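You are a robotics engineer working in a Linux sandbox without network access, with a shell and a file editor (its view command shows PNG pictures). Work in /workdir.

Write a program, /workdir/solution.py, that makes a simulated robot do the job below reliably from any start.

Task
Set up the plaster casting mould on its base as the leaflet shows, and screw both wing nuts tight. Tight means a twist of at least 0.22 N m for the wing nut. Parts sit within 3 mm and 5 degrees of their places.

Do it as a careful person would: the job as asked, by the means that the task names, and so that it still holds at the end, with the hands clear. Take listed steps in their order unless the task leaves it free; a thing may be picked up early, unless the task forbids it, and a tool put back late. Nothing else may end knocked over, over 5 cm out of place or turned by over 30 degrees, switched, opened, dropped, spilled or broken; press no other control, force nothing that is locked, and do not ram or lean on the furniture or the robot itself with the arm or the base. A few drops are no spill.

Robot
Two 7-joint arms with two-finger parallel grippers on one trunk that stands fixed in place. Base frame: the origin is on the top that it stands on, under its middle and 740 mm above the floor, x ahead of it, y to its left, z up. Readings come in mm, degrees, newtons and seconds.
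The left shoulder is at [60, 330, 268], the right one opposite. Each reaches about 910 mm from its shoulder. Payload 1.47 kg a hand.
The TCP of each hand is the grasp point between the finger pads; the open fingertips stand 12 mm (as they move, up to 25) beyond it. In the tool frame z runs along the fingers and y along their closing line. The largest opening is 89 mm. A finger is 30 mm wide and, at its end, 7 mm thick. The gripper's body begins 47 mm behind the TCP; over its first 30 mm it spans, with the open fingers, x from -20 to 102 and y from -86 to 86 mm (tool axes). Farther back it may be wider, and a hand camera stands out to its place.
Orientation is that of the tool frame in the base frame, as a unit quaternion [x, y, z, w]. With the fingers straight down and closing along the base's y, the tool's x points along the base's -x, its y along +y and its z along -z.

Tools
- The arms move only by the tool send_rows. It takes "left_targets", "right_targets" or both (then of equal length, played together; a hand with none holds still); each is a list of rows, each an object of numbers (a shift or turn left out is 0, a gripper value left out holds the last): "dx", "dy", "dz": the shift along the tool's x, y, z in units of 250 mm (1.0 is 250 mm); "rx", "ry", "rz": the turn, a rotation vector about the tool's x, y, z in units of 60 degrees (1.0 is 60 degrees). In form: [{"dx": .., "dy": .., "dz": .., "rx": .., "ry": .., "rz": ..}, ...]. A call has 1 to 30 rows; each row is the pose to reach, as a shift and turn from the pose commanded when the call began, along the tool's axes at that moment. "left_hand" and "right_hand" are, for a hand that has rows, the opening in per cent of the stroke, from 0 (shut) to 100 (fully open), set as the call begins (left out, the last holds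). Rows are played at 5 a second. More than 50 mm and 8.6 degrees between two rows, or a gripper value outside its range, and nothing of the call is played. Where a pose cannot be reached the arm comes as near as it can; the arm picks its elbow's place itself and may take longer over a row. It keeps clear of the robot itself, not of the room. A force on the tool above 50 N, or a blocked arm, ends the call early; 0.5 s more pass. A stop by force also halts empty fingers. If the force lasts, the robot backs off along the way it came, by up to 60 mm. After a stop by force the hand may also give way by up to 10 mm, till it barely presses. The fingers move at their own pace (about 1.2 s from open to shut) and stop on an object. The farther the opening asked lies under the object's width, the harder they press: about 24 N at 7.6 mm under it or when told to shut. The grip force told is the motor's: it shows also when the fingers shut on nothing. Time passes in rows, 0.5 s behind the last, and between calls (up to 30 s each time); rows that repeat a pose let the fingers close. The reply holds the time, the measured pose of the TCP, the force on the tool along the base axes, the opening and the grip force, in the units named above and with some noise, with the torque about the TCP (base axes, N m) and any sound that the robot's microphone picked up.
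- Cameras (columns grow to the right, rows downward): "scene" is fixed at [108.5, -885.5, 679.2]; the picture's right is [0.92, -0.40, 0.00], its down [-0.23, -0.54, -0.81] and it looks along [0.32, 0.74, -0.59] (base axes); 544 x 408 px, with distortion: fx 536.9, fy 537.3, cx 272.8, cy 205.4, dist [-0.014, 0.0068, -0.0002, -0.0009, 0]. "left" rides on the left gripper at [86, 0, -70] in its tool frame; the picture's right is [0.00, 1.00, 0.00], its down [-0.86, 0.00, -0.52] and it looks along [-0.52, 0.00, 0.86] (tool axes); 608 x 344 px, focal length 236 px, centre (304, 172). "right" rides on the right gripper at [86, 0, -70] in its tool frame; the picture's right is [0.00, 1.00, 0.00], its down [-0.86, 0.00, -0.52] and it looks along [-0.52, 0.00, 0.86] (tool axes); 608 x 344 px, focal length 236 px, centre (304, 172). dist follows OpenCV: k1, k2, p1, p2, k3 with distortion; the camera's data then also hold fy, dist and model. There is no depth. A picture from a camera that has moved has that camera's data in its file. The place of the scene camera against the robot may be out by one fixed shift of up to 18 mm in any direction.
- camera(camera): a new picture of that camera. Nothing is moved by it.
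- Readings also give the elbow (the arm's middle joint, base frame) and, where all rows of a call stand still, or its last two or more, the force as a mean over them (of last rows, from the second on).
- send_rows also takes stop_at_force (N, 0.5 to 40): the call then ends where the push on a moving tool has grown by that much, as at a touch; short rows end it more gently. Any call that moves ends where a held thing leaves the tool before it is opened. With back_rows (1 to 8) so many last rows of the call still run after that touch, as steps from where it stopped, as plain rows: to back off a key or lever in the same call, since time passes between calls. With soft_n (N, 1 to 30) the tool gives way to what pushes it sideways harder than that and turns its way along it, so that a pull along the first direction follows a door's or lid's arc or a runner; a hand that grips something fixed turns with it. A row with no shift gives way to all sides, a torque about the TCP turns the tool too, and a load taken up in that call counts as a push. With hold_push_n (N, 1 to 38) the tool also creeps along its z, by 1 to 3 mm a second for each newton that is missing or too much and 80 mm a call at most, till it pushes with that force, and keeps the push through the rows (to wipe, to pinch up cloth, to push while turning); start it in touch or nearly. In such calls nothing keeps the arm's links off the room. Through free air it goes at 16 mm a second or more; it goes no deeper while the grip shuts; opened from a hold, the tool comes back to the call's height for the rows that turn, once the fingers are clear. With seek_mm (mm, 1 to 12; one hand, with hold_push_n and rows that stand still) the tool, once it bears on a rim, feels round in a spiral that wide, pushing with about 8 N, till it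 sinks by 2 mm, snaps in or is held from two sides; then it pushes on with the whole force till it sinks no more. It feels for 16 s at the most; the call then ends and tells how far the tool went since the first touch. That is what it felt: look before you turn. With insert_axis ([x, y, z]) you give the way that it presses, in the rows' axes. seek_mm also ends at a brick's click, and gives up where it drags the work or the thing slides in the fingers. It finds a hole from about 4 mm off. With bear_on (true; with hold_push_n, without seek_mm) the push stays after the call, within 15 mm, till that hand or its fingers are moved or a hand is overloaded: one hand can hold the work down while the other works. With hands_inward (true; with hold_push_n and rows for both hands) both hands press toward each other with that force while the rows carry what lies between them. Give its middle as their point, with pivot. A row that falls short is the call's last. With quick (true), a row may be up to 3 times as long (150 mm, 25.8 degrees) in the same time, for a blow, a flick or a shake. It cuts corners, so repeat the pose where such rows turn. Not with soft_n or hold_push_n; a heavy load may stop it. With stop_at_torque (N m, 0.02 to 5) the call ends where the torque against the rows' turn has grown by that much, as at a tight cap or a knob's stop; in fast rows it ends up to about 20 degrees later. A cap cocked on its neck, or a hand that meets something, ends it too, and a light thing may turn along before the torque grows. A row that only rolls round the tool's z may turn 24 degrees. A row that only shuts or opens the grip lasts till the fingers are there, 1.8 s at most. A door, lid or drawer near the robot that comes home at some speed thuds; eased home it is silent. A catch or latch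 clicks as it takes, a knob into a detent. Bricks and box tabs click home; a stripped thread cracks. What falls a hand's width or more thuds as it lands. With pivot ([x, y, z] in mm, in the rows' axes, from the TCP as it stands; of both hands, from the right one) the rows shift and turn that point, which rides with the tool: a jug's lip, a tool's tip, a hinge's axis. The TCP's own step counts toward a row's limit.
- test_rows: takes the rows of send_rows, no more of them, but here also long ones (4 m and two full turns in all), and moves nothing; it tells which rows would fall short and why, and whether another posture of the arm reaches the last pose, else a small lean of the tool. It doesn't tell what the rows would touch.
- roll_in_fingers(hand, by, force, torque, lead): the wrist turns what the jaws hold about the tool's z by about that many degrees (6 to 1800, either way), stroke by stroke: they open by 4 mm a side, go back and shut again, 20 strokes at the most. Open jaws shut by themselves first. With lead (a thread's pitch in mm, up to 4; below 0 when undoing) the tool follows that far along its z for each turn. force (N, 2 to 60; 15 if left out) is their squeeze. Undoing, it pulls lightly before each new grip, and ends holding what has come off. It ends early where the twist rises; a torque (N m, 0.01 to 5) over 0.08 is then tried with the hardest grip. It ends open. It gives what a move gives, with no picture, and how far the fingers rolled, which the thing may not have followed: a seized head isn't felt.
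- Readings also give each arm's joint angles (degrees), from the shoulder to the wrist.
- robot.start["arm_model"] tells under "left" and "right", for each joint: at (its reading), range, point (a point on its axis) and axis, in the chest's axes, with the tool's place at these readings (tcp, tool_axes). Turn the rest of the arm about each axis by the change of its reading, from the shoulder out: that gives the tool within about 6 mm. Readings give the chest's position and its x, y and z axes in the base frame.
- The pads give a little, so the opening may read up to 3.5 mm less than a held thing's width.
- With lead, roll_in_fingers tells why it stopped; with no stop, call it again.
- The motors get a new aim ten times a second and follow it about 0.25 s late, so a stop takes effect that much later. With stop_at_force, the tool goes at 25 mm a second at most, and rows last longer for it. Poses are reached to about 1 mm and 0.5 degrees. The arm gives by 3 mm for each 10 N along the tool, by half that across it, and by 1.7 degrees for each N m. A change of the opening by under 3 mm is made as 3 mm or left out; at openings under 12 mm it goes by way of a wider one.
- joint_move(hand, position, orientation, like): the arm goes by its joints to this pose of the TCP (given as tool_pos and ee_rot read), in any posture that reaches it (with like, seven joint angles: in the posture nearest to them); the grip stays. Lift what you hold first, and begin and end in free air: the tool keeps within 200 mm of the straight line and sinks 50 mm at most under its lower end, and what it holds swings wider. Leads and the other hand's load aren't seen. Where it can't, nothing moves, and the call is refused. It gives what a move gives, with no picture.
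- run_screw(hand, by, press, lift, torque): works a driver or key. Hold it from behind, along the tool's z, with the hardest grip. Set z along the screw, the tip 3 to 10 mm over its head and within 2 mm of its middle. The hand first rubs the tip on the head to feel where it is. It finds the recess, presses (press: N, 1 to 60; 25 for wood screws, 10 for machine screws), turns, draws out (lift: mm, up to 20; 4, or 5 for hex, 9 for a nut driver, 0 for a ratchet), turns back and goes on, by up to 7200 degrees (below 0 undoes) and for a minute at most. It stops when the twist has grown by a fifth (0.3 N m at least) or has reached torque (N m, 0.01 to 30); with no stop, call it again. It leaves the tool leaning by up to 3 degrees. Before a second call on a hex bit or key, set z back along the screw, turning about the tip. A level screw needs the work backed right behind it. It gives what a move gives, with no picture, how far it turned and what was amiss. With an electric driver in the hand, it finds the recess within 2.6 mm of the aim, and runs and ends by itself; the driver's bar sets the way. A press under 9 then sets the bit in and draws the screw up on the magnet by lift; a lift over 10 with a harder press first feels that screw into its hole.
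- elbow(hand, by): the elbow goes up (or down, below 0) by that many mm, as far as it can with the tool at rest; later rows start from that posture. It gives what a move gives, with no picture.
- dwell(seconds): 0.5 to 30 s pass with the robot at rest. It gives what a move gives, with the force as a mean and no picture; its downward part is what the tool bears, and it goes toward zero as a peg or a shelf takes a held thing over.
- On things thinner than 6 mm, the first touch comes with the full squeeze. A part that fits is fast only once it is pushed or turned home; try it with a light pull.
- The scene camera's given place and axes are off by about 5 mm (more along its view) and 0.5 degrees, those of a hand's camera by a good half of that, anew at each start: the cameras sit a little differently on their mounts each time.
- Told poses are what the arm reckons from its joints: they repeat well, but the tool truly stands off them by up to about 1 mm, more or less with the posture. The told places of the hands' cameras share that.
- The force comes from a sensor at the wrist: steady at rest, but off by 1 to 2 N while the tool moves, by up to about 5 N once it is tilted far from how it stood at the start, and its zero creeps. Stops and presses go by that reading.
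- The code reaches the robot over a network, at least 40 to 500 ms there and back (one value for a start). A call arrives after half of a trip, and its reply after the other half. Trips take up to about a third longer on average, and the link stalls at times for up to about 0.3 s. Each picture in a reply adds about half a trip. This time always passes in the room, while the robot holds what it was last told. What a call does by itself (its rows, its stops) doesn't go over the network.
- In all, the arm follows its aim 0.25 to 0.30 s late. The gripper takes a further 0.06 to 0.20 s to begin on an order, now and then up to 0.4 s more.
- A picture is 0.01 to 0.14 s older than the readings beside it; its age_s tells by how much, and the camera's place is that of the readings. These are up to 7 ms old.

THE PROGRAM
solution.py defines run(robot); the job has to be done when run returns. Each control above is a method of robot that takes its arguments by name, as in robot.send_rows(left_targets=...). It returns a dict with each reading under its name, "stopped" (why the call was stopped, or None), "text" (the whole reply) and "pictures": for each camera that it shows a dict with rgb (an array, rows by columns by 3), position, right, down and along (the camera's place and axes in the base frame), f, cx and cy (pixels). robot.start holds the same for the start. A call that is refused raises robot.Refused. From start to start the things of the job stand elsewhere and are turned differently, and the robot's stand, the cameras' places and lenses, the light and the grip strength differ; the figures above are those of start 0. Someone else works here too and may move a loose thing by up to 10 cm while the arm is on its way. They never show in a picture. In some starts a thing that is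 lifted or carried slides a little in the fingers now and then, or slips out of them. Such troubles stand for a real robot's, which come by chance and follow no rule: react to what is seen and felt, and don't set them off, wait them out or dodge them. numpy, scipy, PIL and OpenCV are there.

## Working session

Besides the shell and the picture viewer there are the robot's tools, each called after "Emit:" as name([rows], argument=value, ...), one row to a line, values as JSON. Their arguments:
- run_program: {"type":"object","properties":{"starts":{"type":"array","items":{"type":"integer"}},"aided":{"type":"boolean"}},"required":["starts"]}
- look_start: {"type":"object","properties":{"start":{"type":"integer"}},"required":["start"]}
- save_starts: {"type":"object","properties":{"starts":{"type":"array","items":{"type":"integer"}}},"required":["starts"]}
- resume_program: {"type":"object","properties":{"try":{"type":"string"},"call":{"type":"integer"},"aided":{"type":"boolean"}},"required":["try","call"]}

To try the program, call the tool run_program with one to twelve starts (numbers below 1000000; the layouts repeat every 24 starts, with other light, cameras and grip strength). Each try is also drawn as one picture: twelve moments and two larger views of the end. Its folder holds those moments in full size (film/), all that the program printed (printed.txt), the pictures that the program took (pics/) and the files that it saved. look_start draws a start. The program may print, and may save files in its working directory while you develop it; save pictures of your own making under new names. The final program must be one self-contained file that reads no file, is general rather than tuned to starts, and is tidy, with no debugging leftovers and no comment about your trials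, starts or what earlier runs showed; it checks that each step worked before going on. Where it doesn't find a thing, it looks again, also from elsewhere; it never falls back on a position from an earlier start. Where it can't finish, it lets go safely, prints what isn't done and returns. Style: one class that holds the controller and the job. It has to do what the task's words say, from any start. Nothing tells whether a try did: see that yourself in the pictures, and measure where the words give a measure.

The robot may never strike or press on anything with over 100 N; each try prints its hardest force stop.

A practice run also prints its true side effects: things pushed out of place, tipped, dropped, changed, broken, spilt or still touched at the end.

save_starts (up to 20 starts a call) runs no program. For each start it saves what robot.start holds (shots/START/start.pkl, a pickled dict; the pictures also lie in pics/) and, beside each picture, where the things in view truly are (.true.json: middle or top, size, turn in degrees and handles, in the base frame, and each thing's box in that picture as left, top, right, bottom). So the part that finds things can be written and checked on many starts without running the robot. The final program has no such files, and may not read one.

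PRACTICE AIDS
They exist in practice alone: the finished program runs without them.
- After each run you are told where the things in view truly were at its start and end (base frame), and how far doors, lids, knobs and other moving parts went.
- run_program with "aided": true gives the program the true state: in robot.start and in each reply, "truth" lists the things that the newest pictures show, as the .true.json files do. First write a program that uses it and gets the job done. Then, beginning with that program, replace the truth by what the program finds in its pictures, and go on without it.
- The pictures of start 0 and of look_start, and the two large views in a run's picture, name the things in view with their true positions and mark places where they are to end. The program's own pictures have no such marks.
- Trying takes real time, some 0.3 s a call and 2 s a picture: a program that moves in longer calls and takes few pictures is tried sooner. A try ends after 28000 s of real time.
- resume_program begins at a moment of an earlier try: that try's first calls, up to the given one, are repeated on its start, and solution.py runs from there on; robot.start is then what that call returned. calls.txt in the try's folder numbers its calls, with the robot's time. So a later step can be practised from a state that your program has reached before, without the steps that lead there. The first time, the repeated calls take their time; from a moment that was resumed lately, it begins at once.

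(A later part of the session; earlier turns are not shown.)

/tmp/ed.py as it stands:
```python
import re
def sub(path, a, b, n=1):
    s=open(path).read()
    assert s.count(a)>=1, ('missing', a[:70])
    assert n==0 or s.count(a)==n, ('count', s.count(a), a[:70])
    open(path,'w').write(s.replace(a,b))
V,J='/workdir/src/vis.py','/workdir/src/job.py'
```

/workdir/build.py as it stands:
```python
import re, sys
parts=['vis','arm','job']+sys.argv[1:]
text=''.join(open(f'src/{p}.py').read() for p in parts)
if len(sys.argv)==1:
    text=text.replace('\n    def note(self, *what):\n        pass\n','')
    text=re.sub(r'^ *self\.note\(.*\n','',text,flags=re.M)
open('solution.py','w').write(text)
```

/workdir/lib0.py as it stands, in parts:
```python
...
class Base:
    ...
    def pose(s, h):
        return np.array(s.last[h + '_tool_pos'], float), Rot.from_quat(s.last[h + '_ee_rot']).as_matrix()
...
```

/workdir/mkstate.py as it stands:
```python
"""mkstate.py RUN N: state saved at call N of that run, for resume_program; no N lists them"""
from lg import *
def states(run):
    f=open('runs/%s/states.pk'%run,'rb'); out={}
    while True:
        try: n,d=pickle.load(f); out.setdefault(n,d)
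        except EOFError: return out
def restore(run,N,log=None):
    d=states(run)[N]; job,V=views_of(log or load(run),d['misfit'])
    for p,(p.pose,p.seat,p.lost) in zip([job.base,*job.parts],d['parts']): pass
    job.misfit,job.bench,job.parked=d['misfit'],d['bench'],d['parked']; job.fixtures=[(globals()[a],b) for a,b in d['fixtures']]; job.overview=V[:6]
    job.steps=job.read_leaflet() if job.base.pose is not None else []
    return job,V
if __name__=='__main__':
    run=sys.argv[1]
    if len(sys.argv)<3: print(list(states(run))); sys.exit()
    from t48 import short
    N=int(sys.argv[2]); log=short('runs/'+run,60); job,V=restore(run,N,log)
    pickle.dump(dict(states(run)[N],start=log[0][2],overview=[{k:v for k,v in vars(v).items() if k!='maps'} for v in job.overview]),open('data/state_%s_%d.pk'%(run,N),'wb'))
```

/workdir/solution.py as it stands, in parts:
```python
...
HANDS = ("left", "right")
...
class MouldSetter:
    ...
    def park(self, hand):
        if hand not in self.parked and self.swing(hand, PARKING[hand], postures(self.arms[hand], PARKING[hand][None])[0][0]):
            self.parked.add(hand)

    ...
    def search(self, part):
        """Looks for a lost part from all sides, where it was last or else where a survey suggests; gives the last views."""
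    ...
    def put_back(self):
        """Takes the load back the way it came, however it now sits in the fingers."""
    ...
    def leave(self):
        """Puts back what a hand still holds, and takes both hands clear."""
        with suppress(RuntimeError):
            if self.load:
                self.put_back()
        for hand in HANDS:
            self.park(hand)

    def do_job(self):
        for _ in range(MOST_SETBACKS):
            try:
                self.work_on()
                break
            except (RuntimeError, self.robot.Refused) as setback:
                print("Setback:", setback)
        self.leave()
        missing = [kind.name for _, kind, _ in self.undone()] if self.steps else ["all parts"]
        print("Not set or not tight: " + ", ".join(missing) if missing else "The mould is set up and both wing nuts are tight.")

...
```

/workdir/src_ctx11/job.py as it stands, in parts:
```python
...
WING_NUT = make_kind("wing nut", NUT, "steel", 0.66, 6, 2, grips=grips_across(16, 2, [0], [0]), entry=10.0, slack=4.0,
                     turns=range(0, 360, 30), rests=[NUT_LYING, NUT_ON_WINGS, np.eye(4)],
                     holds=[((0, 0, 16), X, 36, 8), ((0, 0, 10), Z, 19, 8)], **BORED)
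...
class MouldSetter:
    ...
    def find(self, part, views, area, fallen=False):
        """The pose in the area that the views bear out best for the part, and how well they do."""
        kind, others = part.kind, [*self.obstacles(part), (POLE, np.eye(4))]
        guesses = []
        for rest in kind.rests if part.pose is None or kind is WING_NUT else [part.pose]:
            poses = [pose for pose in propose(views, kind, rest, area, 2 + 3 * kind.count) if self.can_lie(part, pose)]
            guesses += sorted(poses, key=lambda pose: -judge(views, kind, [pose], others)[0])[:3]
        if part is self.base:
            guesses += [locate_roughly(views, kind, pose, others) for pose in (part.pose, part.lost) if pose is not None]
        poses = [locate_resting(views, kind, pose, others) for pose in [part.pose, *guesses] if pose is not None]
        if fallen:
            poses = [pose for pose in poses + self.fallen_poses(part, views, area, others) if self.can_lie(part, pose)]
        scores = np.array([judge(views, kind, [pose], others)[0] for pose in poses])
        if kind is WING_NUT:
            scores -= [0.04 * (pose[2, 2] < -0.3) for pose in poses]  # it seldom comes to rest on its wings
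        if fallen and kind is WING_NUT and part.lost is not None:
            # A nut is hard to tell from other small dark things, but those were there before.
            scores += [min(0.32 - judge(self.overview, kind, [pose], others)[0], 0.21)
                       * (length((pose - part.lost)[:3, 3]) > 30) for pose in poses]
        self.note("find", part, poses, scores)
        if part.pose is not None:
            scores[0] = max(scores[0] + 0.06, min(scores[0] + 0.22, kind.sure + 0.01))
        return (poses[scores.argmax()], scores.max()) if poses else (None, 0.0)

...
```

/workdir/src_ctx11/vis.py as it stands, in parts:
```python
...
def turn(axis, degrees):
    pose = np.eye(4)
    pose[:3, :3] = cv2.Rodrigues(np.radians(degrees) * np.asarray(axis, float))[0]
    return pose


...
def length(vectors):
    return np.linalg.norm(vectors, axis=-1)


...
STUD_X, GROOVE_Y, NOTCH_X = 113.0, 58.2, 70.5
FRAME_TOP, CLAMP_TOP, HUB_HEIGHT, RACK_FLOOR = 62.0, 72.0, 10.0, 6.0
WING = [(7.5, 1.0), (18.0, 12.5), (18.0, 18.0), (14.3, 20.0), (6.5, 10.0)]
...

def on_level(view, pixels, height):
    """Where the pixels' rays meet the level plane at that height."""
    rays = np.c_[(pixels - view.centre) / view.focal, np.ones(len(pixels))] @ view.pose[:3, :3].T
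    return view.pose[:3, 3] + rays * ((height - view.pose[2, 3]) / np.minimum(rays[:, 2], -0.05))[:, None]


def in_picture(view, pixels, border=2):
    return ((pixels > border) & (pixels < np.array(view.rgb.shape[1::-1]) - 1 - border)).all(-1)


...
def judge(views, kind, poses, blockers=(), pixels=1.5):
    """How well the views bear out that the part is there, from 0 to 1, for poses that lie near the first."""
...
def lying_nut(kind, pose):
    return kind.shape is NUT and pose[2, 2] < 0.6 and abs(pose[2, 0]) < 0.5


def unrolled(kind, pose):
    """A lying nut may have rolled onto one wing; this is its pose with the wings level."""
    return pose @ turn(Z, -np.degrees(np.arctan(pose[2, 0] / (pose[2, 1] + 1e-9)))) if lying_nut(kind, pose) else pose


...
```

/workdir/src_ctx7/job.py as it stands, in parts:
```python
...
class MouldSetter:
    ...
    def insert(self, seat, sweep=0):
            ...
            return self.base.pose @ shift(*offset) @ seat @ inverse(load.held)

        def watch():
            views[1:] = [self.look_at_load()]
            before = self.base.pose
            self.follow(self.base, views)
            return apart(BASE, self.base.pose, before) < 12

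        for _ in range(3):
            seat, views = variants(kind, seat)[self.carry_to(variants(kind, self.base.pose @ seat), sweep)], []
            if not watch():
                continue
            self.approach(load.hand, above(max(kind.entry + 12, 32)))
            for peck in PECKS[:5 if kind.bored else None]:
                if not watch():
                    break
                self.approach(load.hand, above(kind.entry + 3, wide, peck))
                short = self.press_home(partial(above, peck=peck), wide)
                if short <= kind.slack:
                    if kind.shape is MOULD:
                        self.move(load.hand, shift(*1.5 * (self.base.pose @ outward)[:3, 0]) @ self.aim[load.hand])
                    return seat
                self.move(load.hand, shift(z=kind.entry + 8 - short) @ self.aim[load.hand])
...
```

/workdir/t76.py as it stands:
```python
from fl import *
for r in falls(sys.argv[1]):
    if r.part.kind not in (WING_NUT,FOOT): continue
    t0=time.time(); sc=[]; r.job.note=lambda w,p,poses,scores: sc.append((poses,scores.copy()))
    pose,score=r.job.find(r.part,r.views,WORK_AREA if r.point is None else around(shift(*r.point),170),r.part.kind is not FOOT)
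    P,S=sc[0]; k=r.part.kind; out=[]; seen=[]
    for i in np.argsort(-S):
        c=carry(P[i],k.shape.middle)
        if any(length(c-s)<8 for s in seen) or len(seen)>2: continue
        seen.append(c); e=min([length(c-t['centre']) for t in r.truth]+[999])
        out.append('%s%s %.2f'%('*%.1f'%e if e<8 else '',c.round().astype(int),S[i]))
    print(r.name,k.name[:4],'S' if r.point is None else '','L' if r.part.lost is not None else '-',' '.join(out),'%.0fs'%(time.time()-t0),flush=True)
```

```bash
cd /workdir; export OMP_NUM_THREADS=1 OPENBLAS_NUM_THREADS=1; python - <<'E'
exec(open('/tmp/ed.py').read())
sub(V,'''    """A lying nut may have rolled onto one wing; this is its pose with the wings level."""
    return pose @ turn(Z, -np.degrees(np.arctan(pose[2, 0] / (pose[2, 1] + 1e-9)))) if lying_nut(kind, pose) else pose
''','''    """A lying nut may have rolled onto one wing; this is its pose with the wings level and its y upward."""
    return pose @ turn(Z, -np.degrees(np.arctan2(pose[2, 0], pose[2, 1]))) if lying_nut(kind, pose) else pose
''')
sub(J,'''        if kind is WING_NUT:
            scores -= [0.04 * (pose[2, 2] < -0.3) for pose in poses]  # it seldom comes to rest on its wings
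        if fallen and kind is WING_NUT and part.lost is not None:
            # A nut is hard to tell from other small dark things, but those were there before.
            scores += [min(0.32 - judge(self.overview, kind, [pose], others)[0], 0.21)
                       * (length((pose - part.lost)[:3, 3]) > 30) for pose in poses]
''','''        if kind is WING_NUT and not fallen:
            scores -= [0.04 * (pose[2, 2] < -0.3) for pose in poses]  # it seldom comes to rest on its wings
        elif kind is WING_NUT and part.lost is not None:
            # A nut is hard to tell from other small dark things, but those were there before.
            scores += [np.clip(0.32 - judge(self.overview, kind, [pose], others)[0],
                               0 if length((pose - part.lost)[:3, 3]) < 30 else -1, 0.21) for pose in poses]
''')
E
cat fl.py | head -30; cat mk5.py | head -30; ls data | grep fall
```

```text
from lg import *
def falls(pat='*'):
    for f in sorted(glob.glob('data/fall_%s.pk'%pat)):
        d=pickle.load(open(f,'rb')); d['name']=f[10:-3]
        P=pickle.load(open('runs/%s/log.pkl'%d['run'],'rb'))
        job=MouldSetter(Record(start={**P[2]},Refused=Exception)); job.base.pose=d['base']
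        for p,(pose,seat) in zip(job.parts,d['parts']): p.pose,p.seat=pose,seat
        job.fixtures=[(globals()[a],b) for a,b in d['fixtures']]; job.overview=[fat(v) for v in d['overview']]
        [*job.parts,job.base][d['index']].lost=d.get('lost'); job.steps=job.read_leaflet()
        yield Record(job=job,part=[*job.parts,job.base][d['index']],views=[fat(v) for v in d['views']],point=d['point'],truth=d['truth'],name=d['name'])
def centre(kind,pose):
    c=carry(pose,kind.shape.corners); return carry(pose,kind.shape.middle),c[:,2].min(),c[:,2].max()
def report(r,pose,score):
    if pose is None: return 'none'
    c,lo,hi=centre(r.part.kind,pose); t=min(r.truth or [dict(centre=[0,0,0],tilt=0,foot_top_z=0)],key=lambda t:length(c-t['centre']))
    return 'err %.1f score %.2f tilt %.0f (true %s tilt %d z %s)'%(length(c-t['centre']),score,np.degrees(np.arccos(np.clip(pose[2,2],-1,1))),np.array(t['centre']),t['tilt'],t['foot_top_z'])
if __name__=='__main__':
    ims=[]
    for r in falls(sys.argv[1] if len(sys.argv)>1 else '*'):
        t0=time.time(); sc=[]; r.job.note=lambda w,p,poses,scores: sc.append(np.sort(scores)[::-1][:4])
        pose,score=r.job.find(r.part,r.views,WORK_AREA if r.point is None else around(shift(*r.point),170),True)
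        print(r.name,r.part.kind.name,len(r.views),report(r,pose,score),sc[0],'%.0fs'%(time.time()-t0),flush=True)
        if pose is not None: ims+=[draw(v,[(r.part.kind.shape,pose)],size=(260,170),pad=15) for v in (r.views*2)[:6]]
    tile(ims,6,out=sys.argv[2] if len(sys.argv)>2 else 'v/a.png')
"""mk5.py RUN [most]: dump the searches of a dev run (needs states.pk)"""
from mkstate import *
import re
def thin(v):
    d=dict(vars(v)); d.pop('maps'); d.pop('light'); d['rgb']=np.float16(d['rgb']); d['tones']=[np.float16(t) for t in d['tones']]; d['clear']=np.uint8(d['clear']); return d
run=sys.argv[1]; most=int(sys.argv[2]) if len(sys.argv)>2 else 4
L=open('runs/%s/log.txt'%run).read().split('\n'); S=states(run); ev=[]; prev=0
for a,b in zip(L,L[1:]):
    m=re.match(r'\s*#(\d+) ',a)
    if not m: continue
    n=int(m.group(1))
    if ' FIND ' in a and not b.startswith('#%d    follow'%n) and n-prev>3: ev.append((prev,n,re.match(r'#\d+ FIND ([a-z ]+) ',a).group(1).strip()))
    prev=n
ev=ev[:most]
if ev:
    from t48 import short
    log=short('runs/'+run,ev[-1][1]+60); job,V=views_of(log,S[max(S)]['misfit'])
    for a,n,name in ev:
        d=S[max(k for k in S if k<n)]; W=[v for v in V if a<v.n<=n][-6:]
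        idx=[i for i,(p,q) in enumerate(zip([job.base,*job.parts],d['parts'])) if p.kind.name==name and q[0] is None]
        if not idx or not W: continue
        T=[t for v in W for t in v.truth or [] if name.split()[0] in t['name'] and name.split()[-1] in t['name']]
        eyes=np.array([v.pose[:3,3] for v in W]); dirs=np.array([(v.pose@turn(X,8))[:3,2] for v in W]); P=eyes+dirs*((20-eyes[:,2])/dirs[:,2])[:,None]
        survey=P.std(0).max()>30
        pickle.dump(dict(run=run,n=n,views=[thin(v) for v in W],point=None if survey else P.mean(0),index=idx[0]-1,base=d['parts'][0][0],parts=[q[:2] for q in d['parts'][1:]],lost=d['parts'][idx[0]][2],
            fixtures=d['fixtures'],truth=list({tuple(t['centre']):t for t in T}.values()),overview=[thin(v) for v in V[:6]]),open('data/fall_%s_%03d.pk'%(run,n),'wb'))
        print(run,n,name,len(W),'survey' if survey else P.mean(0).round())
fall_028_start103_156.pk
fall_028_start106_127.pk
fall_028_start111_251.pk
fall_028_start111_576.pk
fall_028_start112_142.pk
fall_028_start112_204.pk
fall_028_start113_223.pk
fall_028_start113_246.pk
fall_028_start124_379.pk
fall_028_start126_066.pk
fall_028_start126_457.pk
fall_033_start110_112.pk
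fall_033_start110_127.pk
fall_033_start111_306.pk
fall_033_start111_391.pk
fall_033_start112_061.pk
fall_033_start112_192.pk
fall_033_start112_234.pk
fall_033_start114_111.pk
fall_033_start114_126.pk
fall_033_start116_258.pk
fall_033_start116_281.pk
fall_033_start126_089.pk
fall_033_start126_521.pk
fall_033_start126_543.pk
fall_033_start126_558.pk
fall_033_start126_566.pk
fall_033_start126_578.pk
fall_033_start126_592.pk
fall_033_start126_598.pk
fall_033_start126_619.pk
fall_033_start126_634.pk
fall_033_start126_646.pk
fall_033_start126_654.pk
```

```bash
cd /workdir; export OMP_NUM_THREADS=1 OPENBLAS_NUM_THREADS=1; timeout 200 python mk5.py 044_start174 8 2>&1 | tail -8; timeout 200 python mk5.py 043_start164 12 2>&1 | tail -8; (timeout 300 python t76.py '04*' > /tmp/o1 2>&1 & timeout 300 python t76.py '0[23]*' > /tmp/o2 2>&1; wait); cat /tmp/o1 /tmp/o2 | cut -c1-150
```

```text
044_start174 264 clamp 4 [ 182. -257.   20.]
044_start174 366 wing nut 6 survey
044_start174 402 wing nut 6 survey
044_start174 415 wing nut 6 [348. 117.  20.]
043_start164 448 wing nut 6 [411.  68.  20.]
043_start164 504 wing nut 6 [311.  31.  20.]
043_start164_448 wing  L *0.8[464  11   7] 0.82 [268 -65  83] 0.62 [256 239   7] 0.41 19s
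043_start164_504 wing  L *1.0[311  10   6] 0.85 [327  17   7] 0.53 [301   8  10] 0.52 21s
044_start174_366 wing S L [119  -8  81] 0.37 [318 349  10] 0.36 [ 101 -365   14] 0.34 15s
044_start174_402 wing S L *1.3[354 125   7] 0.84 [120  -7  82] 0.42 [259 289   8] 0.35 16s
044_start174_415 wing  L *1.3[354 125   8] 0.90 [333 -86  85] 0.61 [257 289   8] 0.35 19s
028_start111_576 wing  - *1.0[264  -5  10] 0.76 [ 337 -137   88] 0.27 18s
028_start113_223 wing  - *0.4[344 -82   8] 0.80 [ 266 -431   87] 0.50 [347 -74  10] 0.46 17s
028_start113_246 wing  - *1.1[430 139   8] 0.80 [ 280 -205   87] 0.56 [259 149  10] 0.50 18s
028_start124_379 wing  - *1.0[201 -16  10] 0.75 [  97 -116   80] 0.38 [  98 -120   89] 0.27 18s
028_start126_457 wing  - *0.8[ 355 -195    8] 0.74 [124 -11  87] 0.47 [ 364 -199   10] 0.40 18s
033_start111_391 wing  L *1.9[193  67  10] 0.97 [ 328 -131   88] 0.42 17s
033_start126_521 wing  L *0.8[ 273 -200    8] 0.95 [114 -11  83] 0.50 [  98 -282   10] 0.32 20s
033_start126_543 wing  L *1.3[ 273 -199    7] 0.82 [119 -10  88] 0.41 [ 105 -367   13] 0.32 19s
033_start126_558 wing S L *1.6[ 273 -199    8] 0.79 [122  -9  79] 0.48 [119 -10  88] 0.44 17s
033_start126_566 wing  L *2.2[ 271 -199    7] 0.92 [118  -9  89] 0.08 7s
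033_start126_578 wing  L *1.4[ 273 -199    7] 0.81 [117 -13  77] 0.39 [ 107 -366   10] 0.28 20s
033_start126_592 wing S L *1.4[ 273 -199    7] 0.85 [258 348  10] 0.41 [118 -10  88] 0.40 18s
033_start126_598 wing  L *2.6[ 273 -199    9] 0.21 [118  -9  89] 0.09 6s
033_start126_619 wing  L [118  -9  89] 0.08 7s
033_start126_634 wing S L *1.9[ 273 -200    7] 0.87 [257 347  10] 0.39 [118 -10  88] 0.38 17s
033_start126_646 wing  L *1.2[ 273 -199    7] 0.81 [117 -11  88] 0.52 [ 105 -287   10] 0.33 18s
033_start126_654 wing  L [118  -9  89] 0.08 7s
```

```bash
cd /workdir; python - <<'E'
exec(open('/tmp/ed.py').read())
sub(J,'''# A nut is hard to tell from other small dark things, but those were there before.''','''# A nut is hard to tell from other small dark things, but those show in the overview as well.''')
sub(J,'''        with suppress(RuntimeError):
            if self.load:
                self.put_back()
        for hand in HANDS:
            self.park(hand)
''','''        for _ in range(3):
            with suppress(RuntimeError):
                if self.load:
                    self.put_back()
        for hand in HANDS:
            self.park(hand)
''')
sub(J,'except (RuntimeError, self.robot.Refused) as setback:','except (RuntimeError, ValueError, self.robot.Refused) as setback:')
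E
python build.py; python - <<'E'
import ast,re,collections
src=open('/workdir/solution.py').read(); t=ast.parse(src)
names=collections.Counter(n.id for n in ast.walk(t) if isinstance(n,ast.Name) and isinstance(n.ctx,ast.Load))
attrs=collections.Counter(n.attr for n in ast.walk(t) if isinstance(n,ast.Attribute))
for n in t.body:
    if isinstance(n,(ast.Import,ast.ImportFrom)):
        for a in n.names:
            if not names[(a.asname or a.name)]: print('unused import',a.name)
    elif isinstance(n,ast.FunctionDef):
        if not names[n.name]: print('unused func',n.name)
    elif isinstance(n,ast.Assign):
        for x in ast.walk(n.targets[0]):
            if isinstance(x,ast.Name) and not names[x.id]: print('unused const',x.id)
    elif isinstance(n,ast.ClassDef):
        for m in n.body:
            if isinstance(m,ast.FunctionDef) and not attrs[m.name]: print('unused method',m.name)
for f in ast.walk(t):
    if isinstance(f,ast.FunctionDef):
        st={n.id for n in ast.walk(f) if isinstance(n,ast.Name) and isinstance(n.ctx,ast.Store)}|{a.arg for a in f.args.args}
        ld={n.id for n in ast.walk(f) if isinstance(n,ast.Name) and isinstance(n.ctx,ast.Load)}
        if st-ld-{'_','self'}: print('unused local',f.name,st-ld-{'_','self'})
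print(max(map(len,src.split('\n'))),sum(len(l)>130 for l in src.split('\n')),len(src.split('\n')))
print([l.strip()[:140] for l in src.split('\n') if re.search(r'#',l) and '----' not in l])
print(re.findall(r'open\(|truth|pickle|note',src))
E
tail -32 solution.py
```

```text
unused const FRAME_TOP
unused func on_level
unused method __init__
unused func run
135 11 1676
["# Colour ranges against the bench's green: log(red / green), log(blue / green), blue plus half of red, brightness.", 'spare[:, 3] += 5 - abs(angles[:, 2]) / 10  # the arm folds this much further by swinging its elbow aside', 'TIGHT_ONCE, TIGHT_THRICE = 0.35, 0.27  # N m, well above the 0.22 asked for because the readings are noisy', 'scores -= [0.04 * (pose[2, 2] < -0.3) for pose in poses]  # it seldom comes to rest on its wings', '# A nut is hard to tell from other small dark things, but those show in the overview as well.', 'slack = min(slack + 1.5, 7)  # it may have slid in the fingers unseen, and be home already', '# It met the pegs too early, so it hangs lower in the fingers than it seemed to.']
[]
            self.take_stock()
            self.steps = self.read_leaflet()
        self.tidy_up()
        for action, kind, seat in self.undone():
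            action(kind, seat)
            self.tried.clear()
        if not self.inspect(self.look_around(self.base.pose[:3, 3])):
            raise RuntimeError("a part is out of its place")

    def leave(self):
        """Puts back what a hand still holds, and takes both hands clear."""
        for _ in range(3):
            with suppress(RuntimeError):
                if self.load:
                    self.put_back()
        for hand in HANDS:
            self.park(hand)

    def do_job(self):
        for _ in range(MOST_SETBACKS):
            try:
                self.work_on()
                break
            except (RuntimeError, ValueError, self.robot.Refused) as setback:
                print("Setback:", setback)
        self.leave()
        missing = [kind.name for _, kind, _ in self.undone()] if self.steps else ["all parts"]
        print("Not set or not tight: " + ", ".join(missing) if missing else "The mould is set up and both wing nuts are tight.")


def run(robot):
    MouldSetter(robot).do_job()
```

```bash
cd /workdir; python - <<'E'
exec(open('/tmp/ed.py').read())
sub(V,'FRAME_TOP, CLAMP_TOP, HUB_HEIGHT, RACK_FLOOR = 62.0, 72.0, 10.0, 6.0','CLAMP_TOP, HUB_HEIGHT, RACK_FLOOR = 72.0, 10.0, 6.0')
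s=open(V).read(); a=s.index('def on_level'); b=s.index('def in_picture'); open(V,'w').write(s[:a]+s[b:])
for p in (J,'/workdir/src/main.py','/workdir/fl.py'):
    s=open(p).read(); open(p,'w').write(s.replace('read_leaflet','leaflet_steps'))
sub(J,'''    def leaflet_steps(self):
        """The leaflet's steps: what goes where on the base."""''','''    def leaflet_steps(self):
        """What goes where on the base, in the leaflet's order."""''')
E
ls runs/044_start174; sed -n '660,664p' runs/044_start174/calls.txt | cut -c1-300; grep -n '.\{131,\}' src/vis.py src/arm.py src/job.py | cut -c1-170
```

```text
calls.txt
film
film.png
log.pkl
log.txt
pics
printed.txt
solution.py
states.pk
660 1415.8 s dwell
661 1416.9 s send_rows
662 1418.5 s dwell
663 1419.6 s dwell
664 1420.7 s dwell
src/vis.py:169:SEAMS = np.array([(x, y, BASE_TOP - 0.7) for x in (-95.3, 95.3) for y in range(-80, 81, 4) if abs(abs(y) - 29) < 21 or abs(y) > 66])
src/vis.py:422:    scores = [match(view, "bench", finger_edges(view), view.pose @ inverse(view.told @ shifts) @ view.tool, 0.8) for view in views]
src/vis.py:651:    return slid if sharper > sharp + 0.11 and carry(slid, kind.shape.middle)[2] < carry(pose, kind.shape.middle)[2] + 0.3 else pose
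src/job.py:54:                holds=[((x, 0, 9.5), *hold) for x in (0, 45, -45) for hold in ((Y, 47, 7), (Z, 18, -6))], pecks=pecks(5.4, 3.6, 1.8))
src/job.py:65:                  holds=[((6, 0, 44), Y, 24, 10), ((0, 0, 12), Y, 24, 10), ((16, 0, 49), X, 60, 10), ((0, 0, 12), X, 28, 10)], **BORED)
src/job.py:287:        borne = lowest < 8 or clearance(kind.shape, pose, [other for other in self.obstacles(part) if other[0] is not LEAFLET]) < 3
src/job.py:288:        return part is self.base or lowest > -4 and borne and clearance(kind.shape, pose, [*sunk, (POLE, np.eye(4))], 0, "core") > -1.5
src/job.py:293:        alike = [(other.kind.shape, other.pose) for other in self.parts if other.kind.colour == kind.colour and other.pose is not None]
src/job.py:569:            if self.travel(load.hand, self.overhead(load.hand, tools[best]), angles[best]) and self.reaches(load.hand, tools[best]):
src/job.py:642:        later = [(other.kind.shape, other.pose) for other in self.parts if other.seat is not None and other.kind.stage > kind.stage]
src/job.py:680:            ways = [way for part in loose if part.pose[2, 2] > 0.7 for way in self.ways(part, [part.pose], goals, kind.grips, sweep)]
```

```bash
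cd /workdir; ls; wc -l src/*.py solution.py; cat build.py; cat /tmp/ed.py
```

```text
base2.npy
build.py
data
ex1.py
ex2.py
ex3.py
ex4.py
exh.py
fl.py
lg.py
lib0.py
mk.py
mk2.py
mk3.py
mk4.py
mk5.py
mk6.py
mkstate.py
mont.py
mountL2.npy
overview.py
pics
pv.py
rect.py
rp.py
runs
sh.sh
shots
solution.py
src
src_ctx10
src_ctx11
src_ctx3
src_ctx4
src_ctx6
src_ctx7
src_ctx8
src_ctx9
start0
t1.py
t10.py
t11.py
t12.py
t13.py
t14.py
t15.py
t16.py
t17.py
t18.py
t19.py
t2.py
t20.py
t21.py
t22.py
t23.py
t24.py
t25.py
t26.py
t27.py
t28.py
t29.py
t3.py
t30.py
t31.py
t32.py
t33.py
t34.py
t35.py
t36.py
t37.py
t38.py
t39.py
t4.py
t40.py
t41.py
t42.py
t43.py
t44.py
t45.py
t46.py
t47.py
t48.py
t49.py
t5.py
t50.py
t51.py
t52.py
t53.py
t54.py
t55.py
t56.py
t57.py
t58.py
t59.py
t6.py
t60.py
t61.py
t62.py
t63.py
t64.py
t65.py
t66.py
t67.py
t68.py
t69.py
t7.py
t70.py
t71.py
t72.py
t73.py
t74.py
t75.py
t76.py
t77.py
t78.py
t79.py
t8.py
t80.py
t81.py
t82.py
t9.py
tr.py
tv.py
v
    63 src/arm.py
     1 src/cfg.py
    28 src/dev.py
   969 src/job.py
    84 src/main.py
     8 src/main_survey.py
   651 src/vis.py
    24 src/x_nut.py
    26 src/x_reach.py
    11 src/x_ways.py
  1675 solution.py
  3540 total
import re, sys
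parts=['vis','arm','job']+sys.argv[1:]
text=''.join(open(f'src/{p}.py').read() for p in parts)
if len(sys.argv)==1:
    text=text.replace('\n    def note(self, *what):\n        pass\n','')
    text=re.sub(r'^ *self\.note\(.*\n','',text,flags=re.M)
open('solution.py','w').write(text)
import re
def sub(path, a, b, n=1):
    s=open(path).read()
    assert s.count(a)>=1, ('missing', a[:70])
    assert n==0 or s.count(a)==n, ('count', s.count(a), a[:70])
    open(path,'w').write(s.replace(a,b))
V,J='/workdir/src/vis.py','/workdir/src/job.py'
```

```bash
cd /workdir; cat src/job.py | head -420
```

```text
# ---------------------------------------------------------------- how each kind of part is gripped and where it goes

def grips_across(width, tips, offsets, tilts=(0, 20, -20, 35, -35), frame=np.eye(4), cost=0.0):
    """Grips from above that close along the frame's y, with the fingertips down to that height in it.

    A hand that leans far has its camera on the upper side."""
    return [Record(pose=frame @ shift(x, 0, tips + 16 * abs(np.sin(np.radians(tilt)))) @ turn(Y, tilt) @ turn(Z, flip)
                   @ DOWN @ shift(z=-fingertip(width)), width=width, cost=cost + abs(x) / 8 + abs(tilt) / 5,
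                   name=(*frame[:3, 3].round(), width, x, tilt, flip))
            for x in offsets for tilt in tilts for flip in (0, 180) if tilt * (90 - flip) >= -30 * 90]


def odd_grips(kind, pose):
    """Grips for a part however it lies: across each of its holds that is not too steep, from above or aslant.

    Each comes with a spare that keeps a little higher or, on a nut, reaches less far beyond it."""
    grips, spare = [], (0, 6, 7) if kind.shape is NUT else (3.5, 12, 7)
    for spot, axis, width, depth in kind.holds:
        closing, frame = pose[:3, :3] @ axis, shift(*carry(pose, spot))
        if abs(closing[2]) < 0.75:
            up = unit(Z - closing[2] * closing)
            frame[:3, :3] = np.c_[np.cross(closing, up), closing, up]
            for (higher, beyond, cost), tilt in product([(0, 12, 0), spare], range(-60, 61, 15)):
                tips = higher - min(depth, frame[2, 3] - 0.3)
                grips += grips_across(width, tips, [-np.clip(tilt / 2, -beyond, beyond)], [tilt], inverse(pose) @ frame, cost)
    return grips


def pecks(reach_x, reach_y, step):
    """Offsets in the base's axes at which to try a seat, the likeliest first."""
    offsets = grid(span(reach_x, step), span(reach_y, step))
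    sizes = length(offsets / np.add((reach_x, reach_y), 0.01))
    return offsets[np.argsort(sizes)][:(sizes < 1.02).sum()]


def make_kind(name, shape, colour, sure, stage, count=1, **more):
    """sure: the least match that counts as seeing it; stage: its step in the leaflet;
    holds: place, closing line, width and depth of its odd grips; bored: whether it goes over a stud;
    wide: how far outward it keeps on the way down; and as heights above its seat: hover, where it is looked at,
    entry, where it can first touch, and slack, where it may be let go."""
    usual = dict(rests=[np.eye(4)], top_colour=colour, turns=(0, 180), hover=32.0, slack=2.0, wide=0.0, bored=False)
    return Record(name=name, shape=shape, colour=colour, sure=sure, stage=stage, count=count, **{**usual, **more})


def board(height, places):
    return dict(rests=[shift(z=RACK_FLOOR)], top_colour="varnish", holds=[
        ((side * x, 0, height / 2), *hold) for x in places for side in (1, -1) for hold in ((Z, height, 4), (Y, 9, -4))])


NUT_LEANING, NUT_LYING, NUT_ON_WINGS = (shift(z=z) @ turn(X, tilt) for z, tilt in ((4, 30), (8, 90), (12, 121)))
SILICONE = dict(grips=grips_across(47, 2, [0, 25, -25]) + grips_across(47, 8, [0, 25, -25], cost=2.0), entry=7.0, slack=5.1,
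                holds=[((x, 0, 9.5), *hold) for x in (0, 45, -45) for hold in ((Y, 47, 7), (Z, 18, -6))], pecks=pecks(5.4, 3.6, 1.8))
BORED = dict(bored=True, pecks=pecks(2.5, 2.5, 2.5))

FOOT = make_kind("base", BASE, "wood", 0.66, 1)
PINK = make_kind("pink mould", MOULD, "pink", 0.72, 2, **SILICONE)
BLUE = make_kind("blue mould", MOULD, "blue", 0.72, 2, **SILICONE)
LONG = make_kind("long board", LONG_BOARD, "brown", 0.6, 3, 3, grips=grips_across(9, 29, [0, 25, -25, 45, -45], (0, 20, -20)),
                 hover=36.0, entry=24.0, wide=2.5, pecks=pecks(0, 3.2, 0.8), **board(49, (15, 48, 80)))
END = make_kind("end board", END_BOARD, "brown", 0.6, 4, 2, grips=grips_across(9, 24, [0, 29, -29], (0, 20, -20)),
                hover=76.0, entry=44.0, slack=8.0, wide=1.0, pecks=pecks(0, 6.6, 2.2), **board(44, (20, 42, 68)))
BLOCK = make_kind("clamp", CLAMP, "yellow", 0.6, 5, 2, grips=grips_across(24, 34, [6]), hover=82.0, entry=70.0, turns=(0,),
                  holds=[((6, 0, 44), Y, 24, 10), ((0, 0, 12), Y, 24, 10), ((16, 0, 49), X, 60, 10), ((0, 0, 12), X, 28, 10)], **BORED)
WING_NUT = make_kind("wing nut", NUT, "steel", 0.66, 6, 2, grips=grips_across(16, 2, [0], [0]), entry=10.0, slack=4.0,
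                     turns=range(0, 360, 30), rests=[NUT_LYING, NUT_ON_WINGS, np.eye(4)],
                     holds=[((0, 0, 16), X, 36, 8), ((0, 0, 10), Z, 19, 8)], **BORED)
KINDS = (PINK, BLUE, LONG, END, BLOCK, WING_NUT)

THREAD_TOP, PITCH, SWEEP, PAST_WINGS, WING_LAG = 78.0, 1.0, 200, 46, 21
TIGHT_ONCE, TIGHT_THRICE = 0.35, 0.27  # N m, well above the 0.22 asked for because the readings are noisy
WIGGLE = np.array([(3.5 * np.sin(angle), np.sin(2 * angle), 0) for angle in [*np.linspace(0, 2 * np.pi, 17)[1:], 0, 0]])
WORK_AREA = ((-20, -680), (620, 400))
TRAVEL_HEIGHT = 210.0
PARKING = {"left": shift(300, 400, 330) @ turn(Z, 180) @ DOWN, "right": shift(285, -720, 330) @ turn(Z, 120) @ DOWN}
SURVEY = {"left": ((440, 140, 180), (200, 170, 90), (280, -80, 220)),
          "right": ((240, -200, 150), (440, -250, 180), (330, -440, 110))}
MOST_SETBACKS = 20


def raised(pose, height=TRAVEL_HEIGHT):
    return shift(z=height - pose[2, 3]) @ pose


def around(pose, reach):
    return np.clip([pose[:2, 3] - reach, pose[:2, 3] + reach], *WORK_AREA)


def apart(shape, one, other):
    """How far the shape's corners move between the two poses."""
    return length(carry(one, shape.corners) - carry(other, shape.corners)).max()


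def variants(kind, pose):
    return [pose @ turn(Z, degrees) for degrees in kind.turns]


def nearest_variant(kind, pose, other):
    return min([pose @ turn(Z, yaw) for yaw in kind.turns if yaw % 180 == 0], key=partial(apart, kind.shape, other))


def off_bench(tool, gap):
    return carry(tool, hand_shape(gap).corners)[:, 2].min() > -2 and tool[2, 2] < 0.2


def grip_holds(grip, gap):
    """Whether the fingers stand as they would on the part; across a nut they may sink in between the wings."""
    return (grip.width - 5 if grip.width > 20 else grip.width / 2) < gap < grip.width + 4.5


def rows_for(hand, steps):
    return {hand + "_targets": [dict(zip(("dx", "dy", "dz", "rx", "ry", "rz"), (step / np.repeat([250, 60], 3)).tolist()))
                                for step in steps]}


def other_than(hand):
    return HANDS[hand == "left"]


class MouldSetter:
    """A setback in any step raises RuntimeError; the work then goes on from what the cameras show."""

    def __init__(self, robot):
        self.robot = robot
        self.reading = robot.start
        self.arms = {hand: make_arm(robot.start, hand) for hand in HANDS}
        self.body = {hand: [(POLE, np.eye(4))] + [(OWN_COLUMN if side == hand else OTHER_ARM, shift(*arm.points[0, :2]))
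                                                  for side, arm in self.arms.items()] for hand in HANDS}
        self.aim = {hand: self.tool(hand) for hand in HANDS}
        self.camera = {hand: inverse(self.tool(hand)) @ told_pose(robot.start["pictures"][hand]) for hand in HANDS}
        self.misfit = {hand: np.eye(4) for hand in HANDS}
        self.bench = {}
        self.parked = set()
        self.base = Record(kind=FOOT, pose=None, seat=None, lost=None)
        self.parts = [Record(kind=kind, pose=None, seat=None, lost=None) for kind in KINDS for _ in range(kind.count)]
        self.steps = []
        self.fixtures = []
        self.overview = []
        self.load = None
        self.tried = Counter()

    # ------------------------------------------------------------ moving

    def tool(self, hand):
        pose = shift(*self.reading[hand + "_tool_pos"])
        pose[:3, :3] = Rotation.from_quat(self.reading[hand + "_ee_rot"]).as_matrix()
        return pose

    def gap(self, hand):
        return self.reading[hand + "_finger_gap"]

    def play(self, hand, steps, gap=None, **options):
        """Plays nudges from the present aim as rows; tells whether the hand got to the last."""
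        steps = np.array(steps, float)
        if gap is not None:
            options[hand + "_hand"] = float(np.clip(100 * gap / FULL_GAP, 0, 100))
        start = self.aim[hand]
        self.reading = self.robot.send_rows(**rows_for(hand, steps), **options)
        self.parked.discard(hand)
        way = steps[-1:]
        if self.reading["stopped"]:
            way = np.linspace(np.vstack([0 * steps[0], steps[:-1]]), steps, 100).reshape(-1, 6)
        got = inverse(start) @ self.tool(hand)
        twists = Rotation.from_rotvec(way[:, 3:], degrees=True).inv() * Rotation.from_matrix(got[:3, :3])
        misses = np.hypot(length(way[:, :3] - got[:3, 3]), 2 * np.degrees(twists.magnitude()))
        followed = misses.min() < 4 and "hold_push_n" not in options
        self.aim[hand] = start @ nudge(way[misses.argmin()]) if followed else self.tool(hand)
        self.check_load()
        return not self.reading["stopped"] and misses.min() < 4

    def move(self, hand, goal, pace=30.0, **options):
        """Goes straight to the goal, by pace mm a row."""
        way = step_of(inverse(self.aim[hand]) @ goal)
        count = int(np.clip(np.ceil(max(length(way[:3]) / pace, length(way[3:]) / 8)), 1, 30))
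        return self.play(hand, np.linspace(way / count, way, count), **options)

    def feel(self, hand, goal, pace=30.0, force=6.0):
        """Goes to the goal or to the first touch; tells how far above the goal the hand ends."""
        self.move(hand, goal, pace, stop_at_force=force)
        return self.tool(hand)[2, 3] - goal[2, 3]

    def approach(self, hand, goal):
        if self.feel(hand, goal) > 3 or length(self.tool(hand)[:3, 3] - goal[:3, 3]) > 4:
            raise RuntimeError("something is in the hand's way")

    def set_gap(self, hand, gap):
        if abs(self.gap(hand) - gap) > 1.5:
            self.play(hand, [np.zeros(6)], gap=gap)

    def overhead(self, hand, tool):
        """The pose at travel height above the tool pose, moved outward where that would be close to the arm's shoulder."""
        outward = (tool[:3, 3] - self.arms[hand].points[0]) * (1, 1, 0)
        return shift(*unit(outward) * max(160 - length(outward), 0)) @ raised(tool)

    def rise(self, hand):
        aim, goal = self.aim[hand], self.overhead(hand, self.aim[hand])
        if aim[2, 3] < 120 and length((goal - aim)[:2, 3]) > 5:
            self.move(hand, raised(aim, min(aim[2, 3] + 60, 150)))
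        if aim[2, 3] < TRAVEL_HEIGHT - 10:
            self.move(hand, goal)

    def reaches(self, hand, *goals, anyhow=False):
        """Whether the arm can go straight from goal to goal or, with anyhow, reach the last in some posture."""
        text = self.robot.test_rows(**rows_for(hand, [step_of(inverse(self.aim[hand]) @ goal) for goal in goals]))["text"]
        return "fall short" not in text or anyhow and "another posture" in text

    def swing(self, hand, goal, angles, halve=True):
        """Goes by the joints to the goal, through the free air above all things; in two halves if need be."""
        self.rise(hand)
        try:
            self.reading = self.robot.joint_move(
                hand=hand, position=goal[:3, 3].tolist(), like=angles.tolist(),
                orientation=Rotation.from_matrix(goal[:3, :3]).as_quat().tolist())
        except self.robot.Refused:
            middle = (angles + self.reading[hand + "_joint angles"]) / 2
            halfway = raised(chain(self.arms[hand], middle[None])[2][0], TRAVEL_HEIGHT + 50)
            return (halve and self.reaches(hand, goal, anyhow=True) and self.swing(hand, halfway, middle, False)
                    and self.swing(hand, goal, angles, False))
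        self.parked.discard(hand)
        self.aim[hand] = self.tool(hand) if self.reading["stopped"] else goal
        self.check_load()
        return not self.reading["stopped"]

    def park(self, hand):
        if hand not in self.parked and self.swing(hand, PARKING[hand], postures(self.arms[hand], PARKING[hand][None])[0][0]):
            self.parked.add(hand)

    def travel(self, hand, goal, angles):
        self.park(other_than(hand))
        arrived = self.swing(hand, goal, angles)
        self.tried[hand] += 0.3 * (not arrived)
        return arrived

    # ------------------------------------------------------------ looking

    def picture(self, hand):
        picture = self.robot.camera(camera=hand)["pictures"][hand]
        if hand not in self.bench:
            self.bench[hand] = bench_colour([picture, self.robot.start["pictures"][hand]])
        view = make_view(picture, self.bench[hand], self.camera[hand], self.misfit[hand], self.gap(hand))
        view.hand = hand
        return view

    def look_at(self, hand, point, yaw, distance, lean=20.0, changes=(0, 20, -20, 40, -40, 70, -70, 110, -110, 180)):
        """A picture of the point, taken with the hand turned as nearly to the yaw as the arm allows."""
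        sight = carry(self.camera[hand] @ turn(X, 8), distance * Z)
        tools = np.array([shift(*point) @ turn(Z, yaw + change) @ DOWN @ turn(Y, lean) @ shift(*-sight) for change in changes])
        angles, strain = postures(self.arms[hand], tools)
        for best in np.argsort(strain + np.abs(changes) / 10):
            room = min(clearance(hand_shape(FULL_GAP), tools[best], self.fixtures, 60) - 50,
                       clearance(hand_shape(FULL_GAP), tools[best], self.body[hand]))
            if np.isfinite(strain[best]) and room > 0 and self.travel(hand, tools[best], angles[best]):
                self.set_gap(hand, FULL_GAP)
                return [self.picture(hand)]
        return []

    def look_around(self, point, turned=0):
        """Pictures of the point from above and from as many sides as can be reached; a base nearby is located anew."""
        hand, point = HANDS[int(point[1] < 0)], (*point[:2], 20)
        views = self.look_at(hand, point, 180 + turned, 300)
        for yaw in range(turned + 60, turned + 420, 72):
            views += self.look_at(hand, point, yaw, 300, -10, (0, 15, -15, 30, -30))
        if views and self.near_base(point):
            found, score = self.find(self.base, views, around(self.base.pose, 150))
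            if score > FOOT.sure:
                self.update(self.base, nearest_variant(FOOT, found, self.base.pose))
        return views

    def near_base(self, point):
        return self.base.pose is not None and length(point[:2] - self.base.pose[:2, 3]) < 200

    def survey(self, turned=0):
        return [view for hand in HANDS for x, y, yaw in SURVEY[hand] for view in self.look_at(hand, (x, y, 0), yaw + turned, 400)]

    def obstacles(self, without=None):
        """The shapes and poses of all that is known to stand on the bench."""
        things = [thing for thing in [self.base, *self.parts] if thing.pose is not None]
        found = [(thing.kind.shape, thing.pose) for thing in things if thing is not without]
        return found + [(STUDS, thing.pose) for thing in things if thing is self.base] + self.fixtures

    def can_lie(self, part, pose):
        """Whether the part could lie there: on the bench or on something, and not inside anything."""
        kind, others = part.kind, [other for other in self.obstacles(part) if not (part.kind.bored and other[0] is STUDS)]
        sunk = [(shape, shift(z=GROOVE_FLOOR - BASE_TOP) @ place if shape is BASE else place) for shape, place in others]
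        lowest = carry(pose, kind.shape.corners)[:, 2].min()
        borne = lowest < 8 or clearance(kind.shape, pose, [other for other in self.obstacles(part) if other[0] is not LEAFLET]) < 3
        return part is self.base or lowest > -4 and borne and clearance(kind.shape, pose, [*sunk, (POLE, np.eye(4))], 0, "core") > -1.5

    def fallen_poses(self, part, views, area, others):
        """Poses, tilted any way, that the part may have come to lie in."""
        kind = part.kind
        alike = [(other.kind.shape, other.pose) for other in self.parts if other.kind.colour == kind.colour and other.pose is not None]
        seats = [pose for _, other, seat in self.undone() if other is kind for pose in variants(kind, self.base.pose @ seat)]
        seeds = sorted(seats, key=lambda pose: -judge(views, kind, [pose], others, 3)[0])[:2]
        seeds += [part.lost] if part.lost is not None and self.can_lie(part, part.lost) else []
        seeds += hunt(views, kind, area, others, alike)
        return seeds[:2] + [locate_fallen(views, kind, pose, others) for pose in seeds]

    def find(self, part, views, area, fallen=False):
        """The pose in the area that the views bear out best for the part, and how well they do."""
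        kind, others = part.kind, [*self.obstacles(part), (POLE, np.eye(4))]
        guesses = []
        for rest in kind.rests if part.pose is None or kind is WING_NUT else [part.pose]:
            poses = [pose for pose in propose(views, kind, rest, area, 2 + 3 * kind.count) if self.can_lie(part, pose)]
            guesses += sorted(poses, key=lambda pose: -judge(views, kind, [pose], others)[0])[:3]
        if part is self.base:
            guesses += [locate_roughly(views, kind, pose, others) for pose in (part.pose, part.lost) if pose is not None]
        poses = [locate_resting(views, kind, pose, others) for pose in [part.pose, *guesses] if pose is not None]
        if fallen:
            poses = [pose for pose in poses + self.fallen_poses(part, views, area, others) if self.can_lie(part, pose)]
        scores = np.array([judge(views, kind, [pose], others)[0] for pose in poses])
        if kind is WING_NUT and not fallen:
            scores -= [0.04 * (pose[2, 2] < -0.3) for pose in poses]  # it seldom comes to rest on its wings
        elif kind is WING_NUT and part.lost is not None:
            # A nut is hard to tell from other small dark things, but those show in the overview as well.
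            scores += [np.clip(0.32 - judge(self.overview, kind, [pose], others)[0],
                               0 if length((pose - part.lost)[:3, 3]) < 30 else -1, 0.21) for pose in poses]
        self.note("find", part, poses, scores)
        if part.pose is not None:
            scores[0] = max(scores[0] + 0.06, min(scores[0] + 0.22, kind.sure + 0.01))
        return (poses[scores.argmax()], scores.max()) if poses else (None, 0.0)

    def update(self, part, pose):
        part.pose, part.lost = pose, None
        for other in self.parts:
            if other.seat is not None:
                other.pose = self.base.pose @ other.seat

    def lose(self, part, pose=None):
        part.pose, part.seat, part.lost = None, None, part.pose if pose is None else pose

    def follow(self, part, views):
        """Finds the part again in the newest view; where it is not to be seen there, it is lost."""
        kind, before, others = part.kind, part.pose, self.obstacles(part)
        found, score = self.find(part, views[-1:], around(before, 150))
        if score < kind.sure:
            self.lose(part)
            raise RuntimeError(f"the {kind.name} is not where it was")
        found = nearest_variant(kind, found, before)
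        spread = (0.4, 0.4, 0.1, 0.05, 0.05, 0.3) if part is self.base else leeway(kind, before)
        kept = refine(views, kind, before, level_frame(kind, before), spread, others)[0]
        better = judge(views[-1:], kind, [found], others)[0] - judge(views[-1:], kind, [kept], others)[0]
        self.update(part, found if better > (0.04 if apart(kind.shape, found, before) < 20 else 0.17) else kept)
        self.note("follow", part, better)

    def search(self, part):
        """Looks for a lost part from all sides, where it was last or else where a survey suggests; gives the last views."""
        fallen, turned, guess = part is not self.base, 25 * self.tried["searches"], part.lost
        self.tried["searches"] += 1
        for surveyed in (False, True):
            if surveyed:
                guess = self.find(part, self.survey(turned), WORK_AREA, fallen)[0]
            views = [] if guess is None else self.look_around(guess[:3, 3], turned)
            pose, score = self.find(part, views, around(guess, 170), fallen) if views else (None, 0.0)
            if score > part.kind.sure - min(turned / 1200, 0.08):
                self.update(part, pose if fallen or part.lost is None else nearest_variant(part.kind, pose, part.lost))
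                return views
        raise RuntimeError(f"the {part.kind.name} is not to be seen")

    def inspect(self, views):
        """Counts as lost each board and clamp that the views don't show in its seat; tells whether all are there."""
        seated = [part for part in self.parts if part.seat is not None and part.kind in (LONG, END, BLOCK) and views]
        play = nudge(grid(span(2, 1), span(2, 1), [0], [0], [0], [0]))
        scores = [judge(views, part.kind, [part.pose, *part.pose @ play], self.obstacles(part)).max() for part in seated]
        self.note("inspect", seated, scores)
        for part, score in zip(seated, scores):
            if score < 0.5:
                self.lose(part)
        return all(part.seat is not None for part in seated)

    def adjust(self, hand, views, misfit, base=None):
        self.misfit[hand] = calibrate(views, misfit, (4, 3, 2, 2, 1.5, 1.5, 1.5), base)
        for view in views:
            view.pose = view.told @ self.misfit[hand]

    def take_stock(self):
        """Finds all things, and learns from the fingers and the base how each hand's camera truly sits."""
        self.overview = self.survey()
        views = {hand: [view for view in self.overview if view.hand == hand] for hand in HANDS}
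        for hand in HANDS:
            self.adjust(hand, views[hand], rough_misfit(views[hand]))
        self.fixtures = [(LEAFLET, pose) for pose in find_leaflets(self.overview)]
        self.spot(self.base)
        if self.base.pose is None:
            self.search(self.base)
        for hand in HANDS[::-1]:
            for yaw in (90, 180, 270):
                views[hand] += self.look_at(hand, carry(self.base.pose, 10 * Z), heading(self.base.pose) + yaw, 250, 10)
            self.adjust(hand, views[hand], self.misfit[hand], self.base)
        for part in self.parts:
            self.spot(part)
        self.fixtures += [(RACK, raised(part.pose, 0)) for part in self.parts
                          if part.kind in (LONG, END) and part.pose is not None]

    def spot(self, part):
        part.pose = None
        pose, score = self.find(part, self.overview, WORK_AREA)
        part.pose = pose if score > part.kind.sure else None

    # ------------------------------------------------------------ planning

    def ease(self, hand, tools, gaps, without, sweep=0):
        """For each tool pose: the posture above it, the best of its gaps, and a cost that is infinite if it is out."""
        tools = np.array(tools)
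        stages = [tools @ turn(Z, degrees) for degrees in range(sweep, -1, -40)]
        angles, costs = postures(self.arms[hand], *stages, np.array([self.overhead(hand, tool) for tool in tools]))
        others, best_gaps = self.obstacles(without), [choice[-1] for choice in gaps]
        points, _, overheads = chain(self.arms[hand], angles)
        wrists = points[:, 4] + (tools - overheads)[:, :3, 3]
        for number in np.flatnonzero(np.isfinite(costs)):
            room = min(clearance(FOREARM, shift(*wrists[number]), others),
                       *(clearance(hand_shape(gaps[number][-1]), stage[number], self.body[hand]) for stage in stages))
            costs[number] += 3 - room / 10 if room > 0 else np.inf
            tightness = []
            for rank, gap in enumerate(gaps[number]):
                room = clearance(hand_shape(gap), tools[number], others + self.body[hand], 12)
                tightness.append(rank + 24 / (room + 2) if room > 0.5 and off_bench(tools[number], gap) else np.inf)
                if room >= 8:
                    break
```

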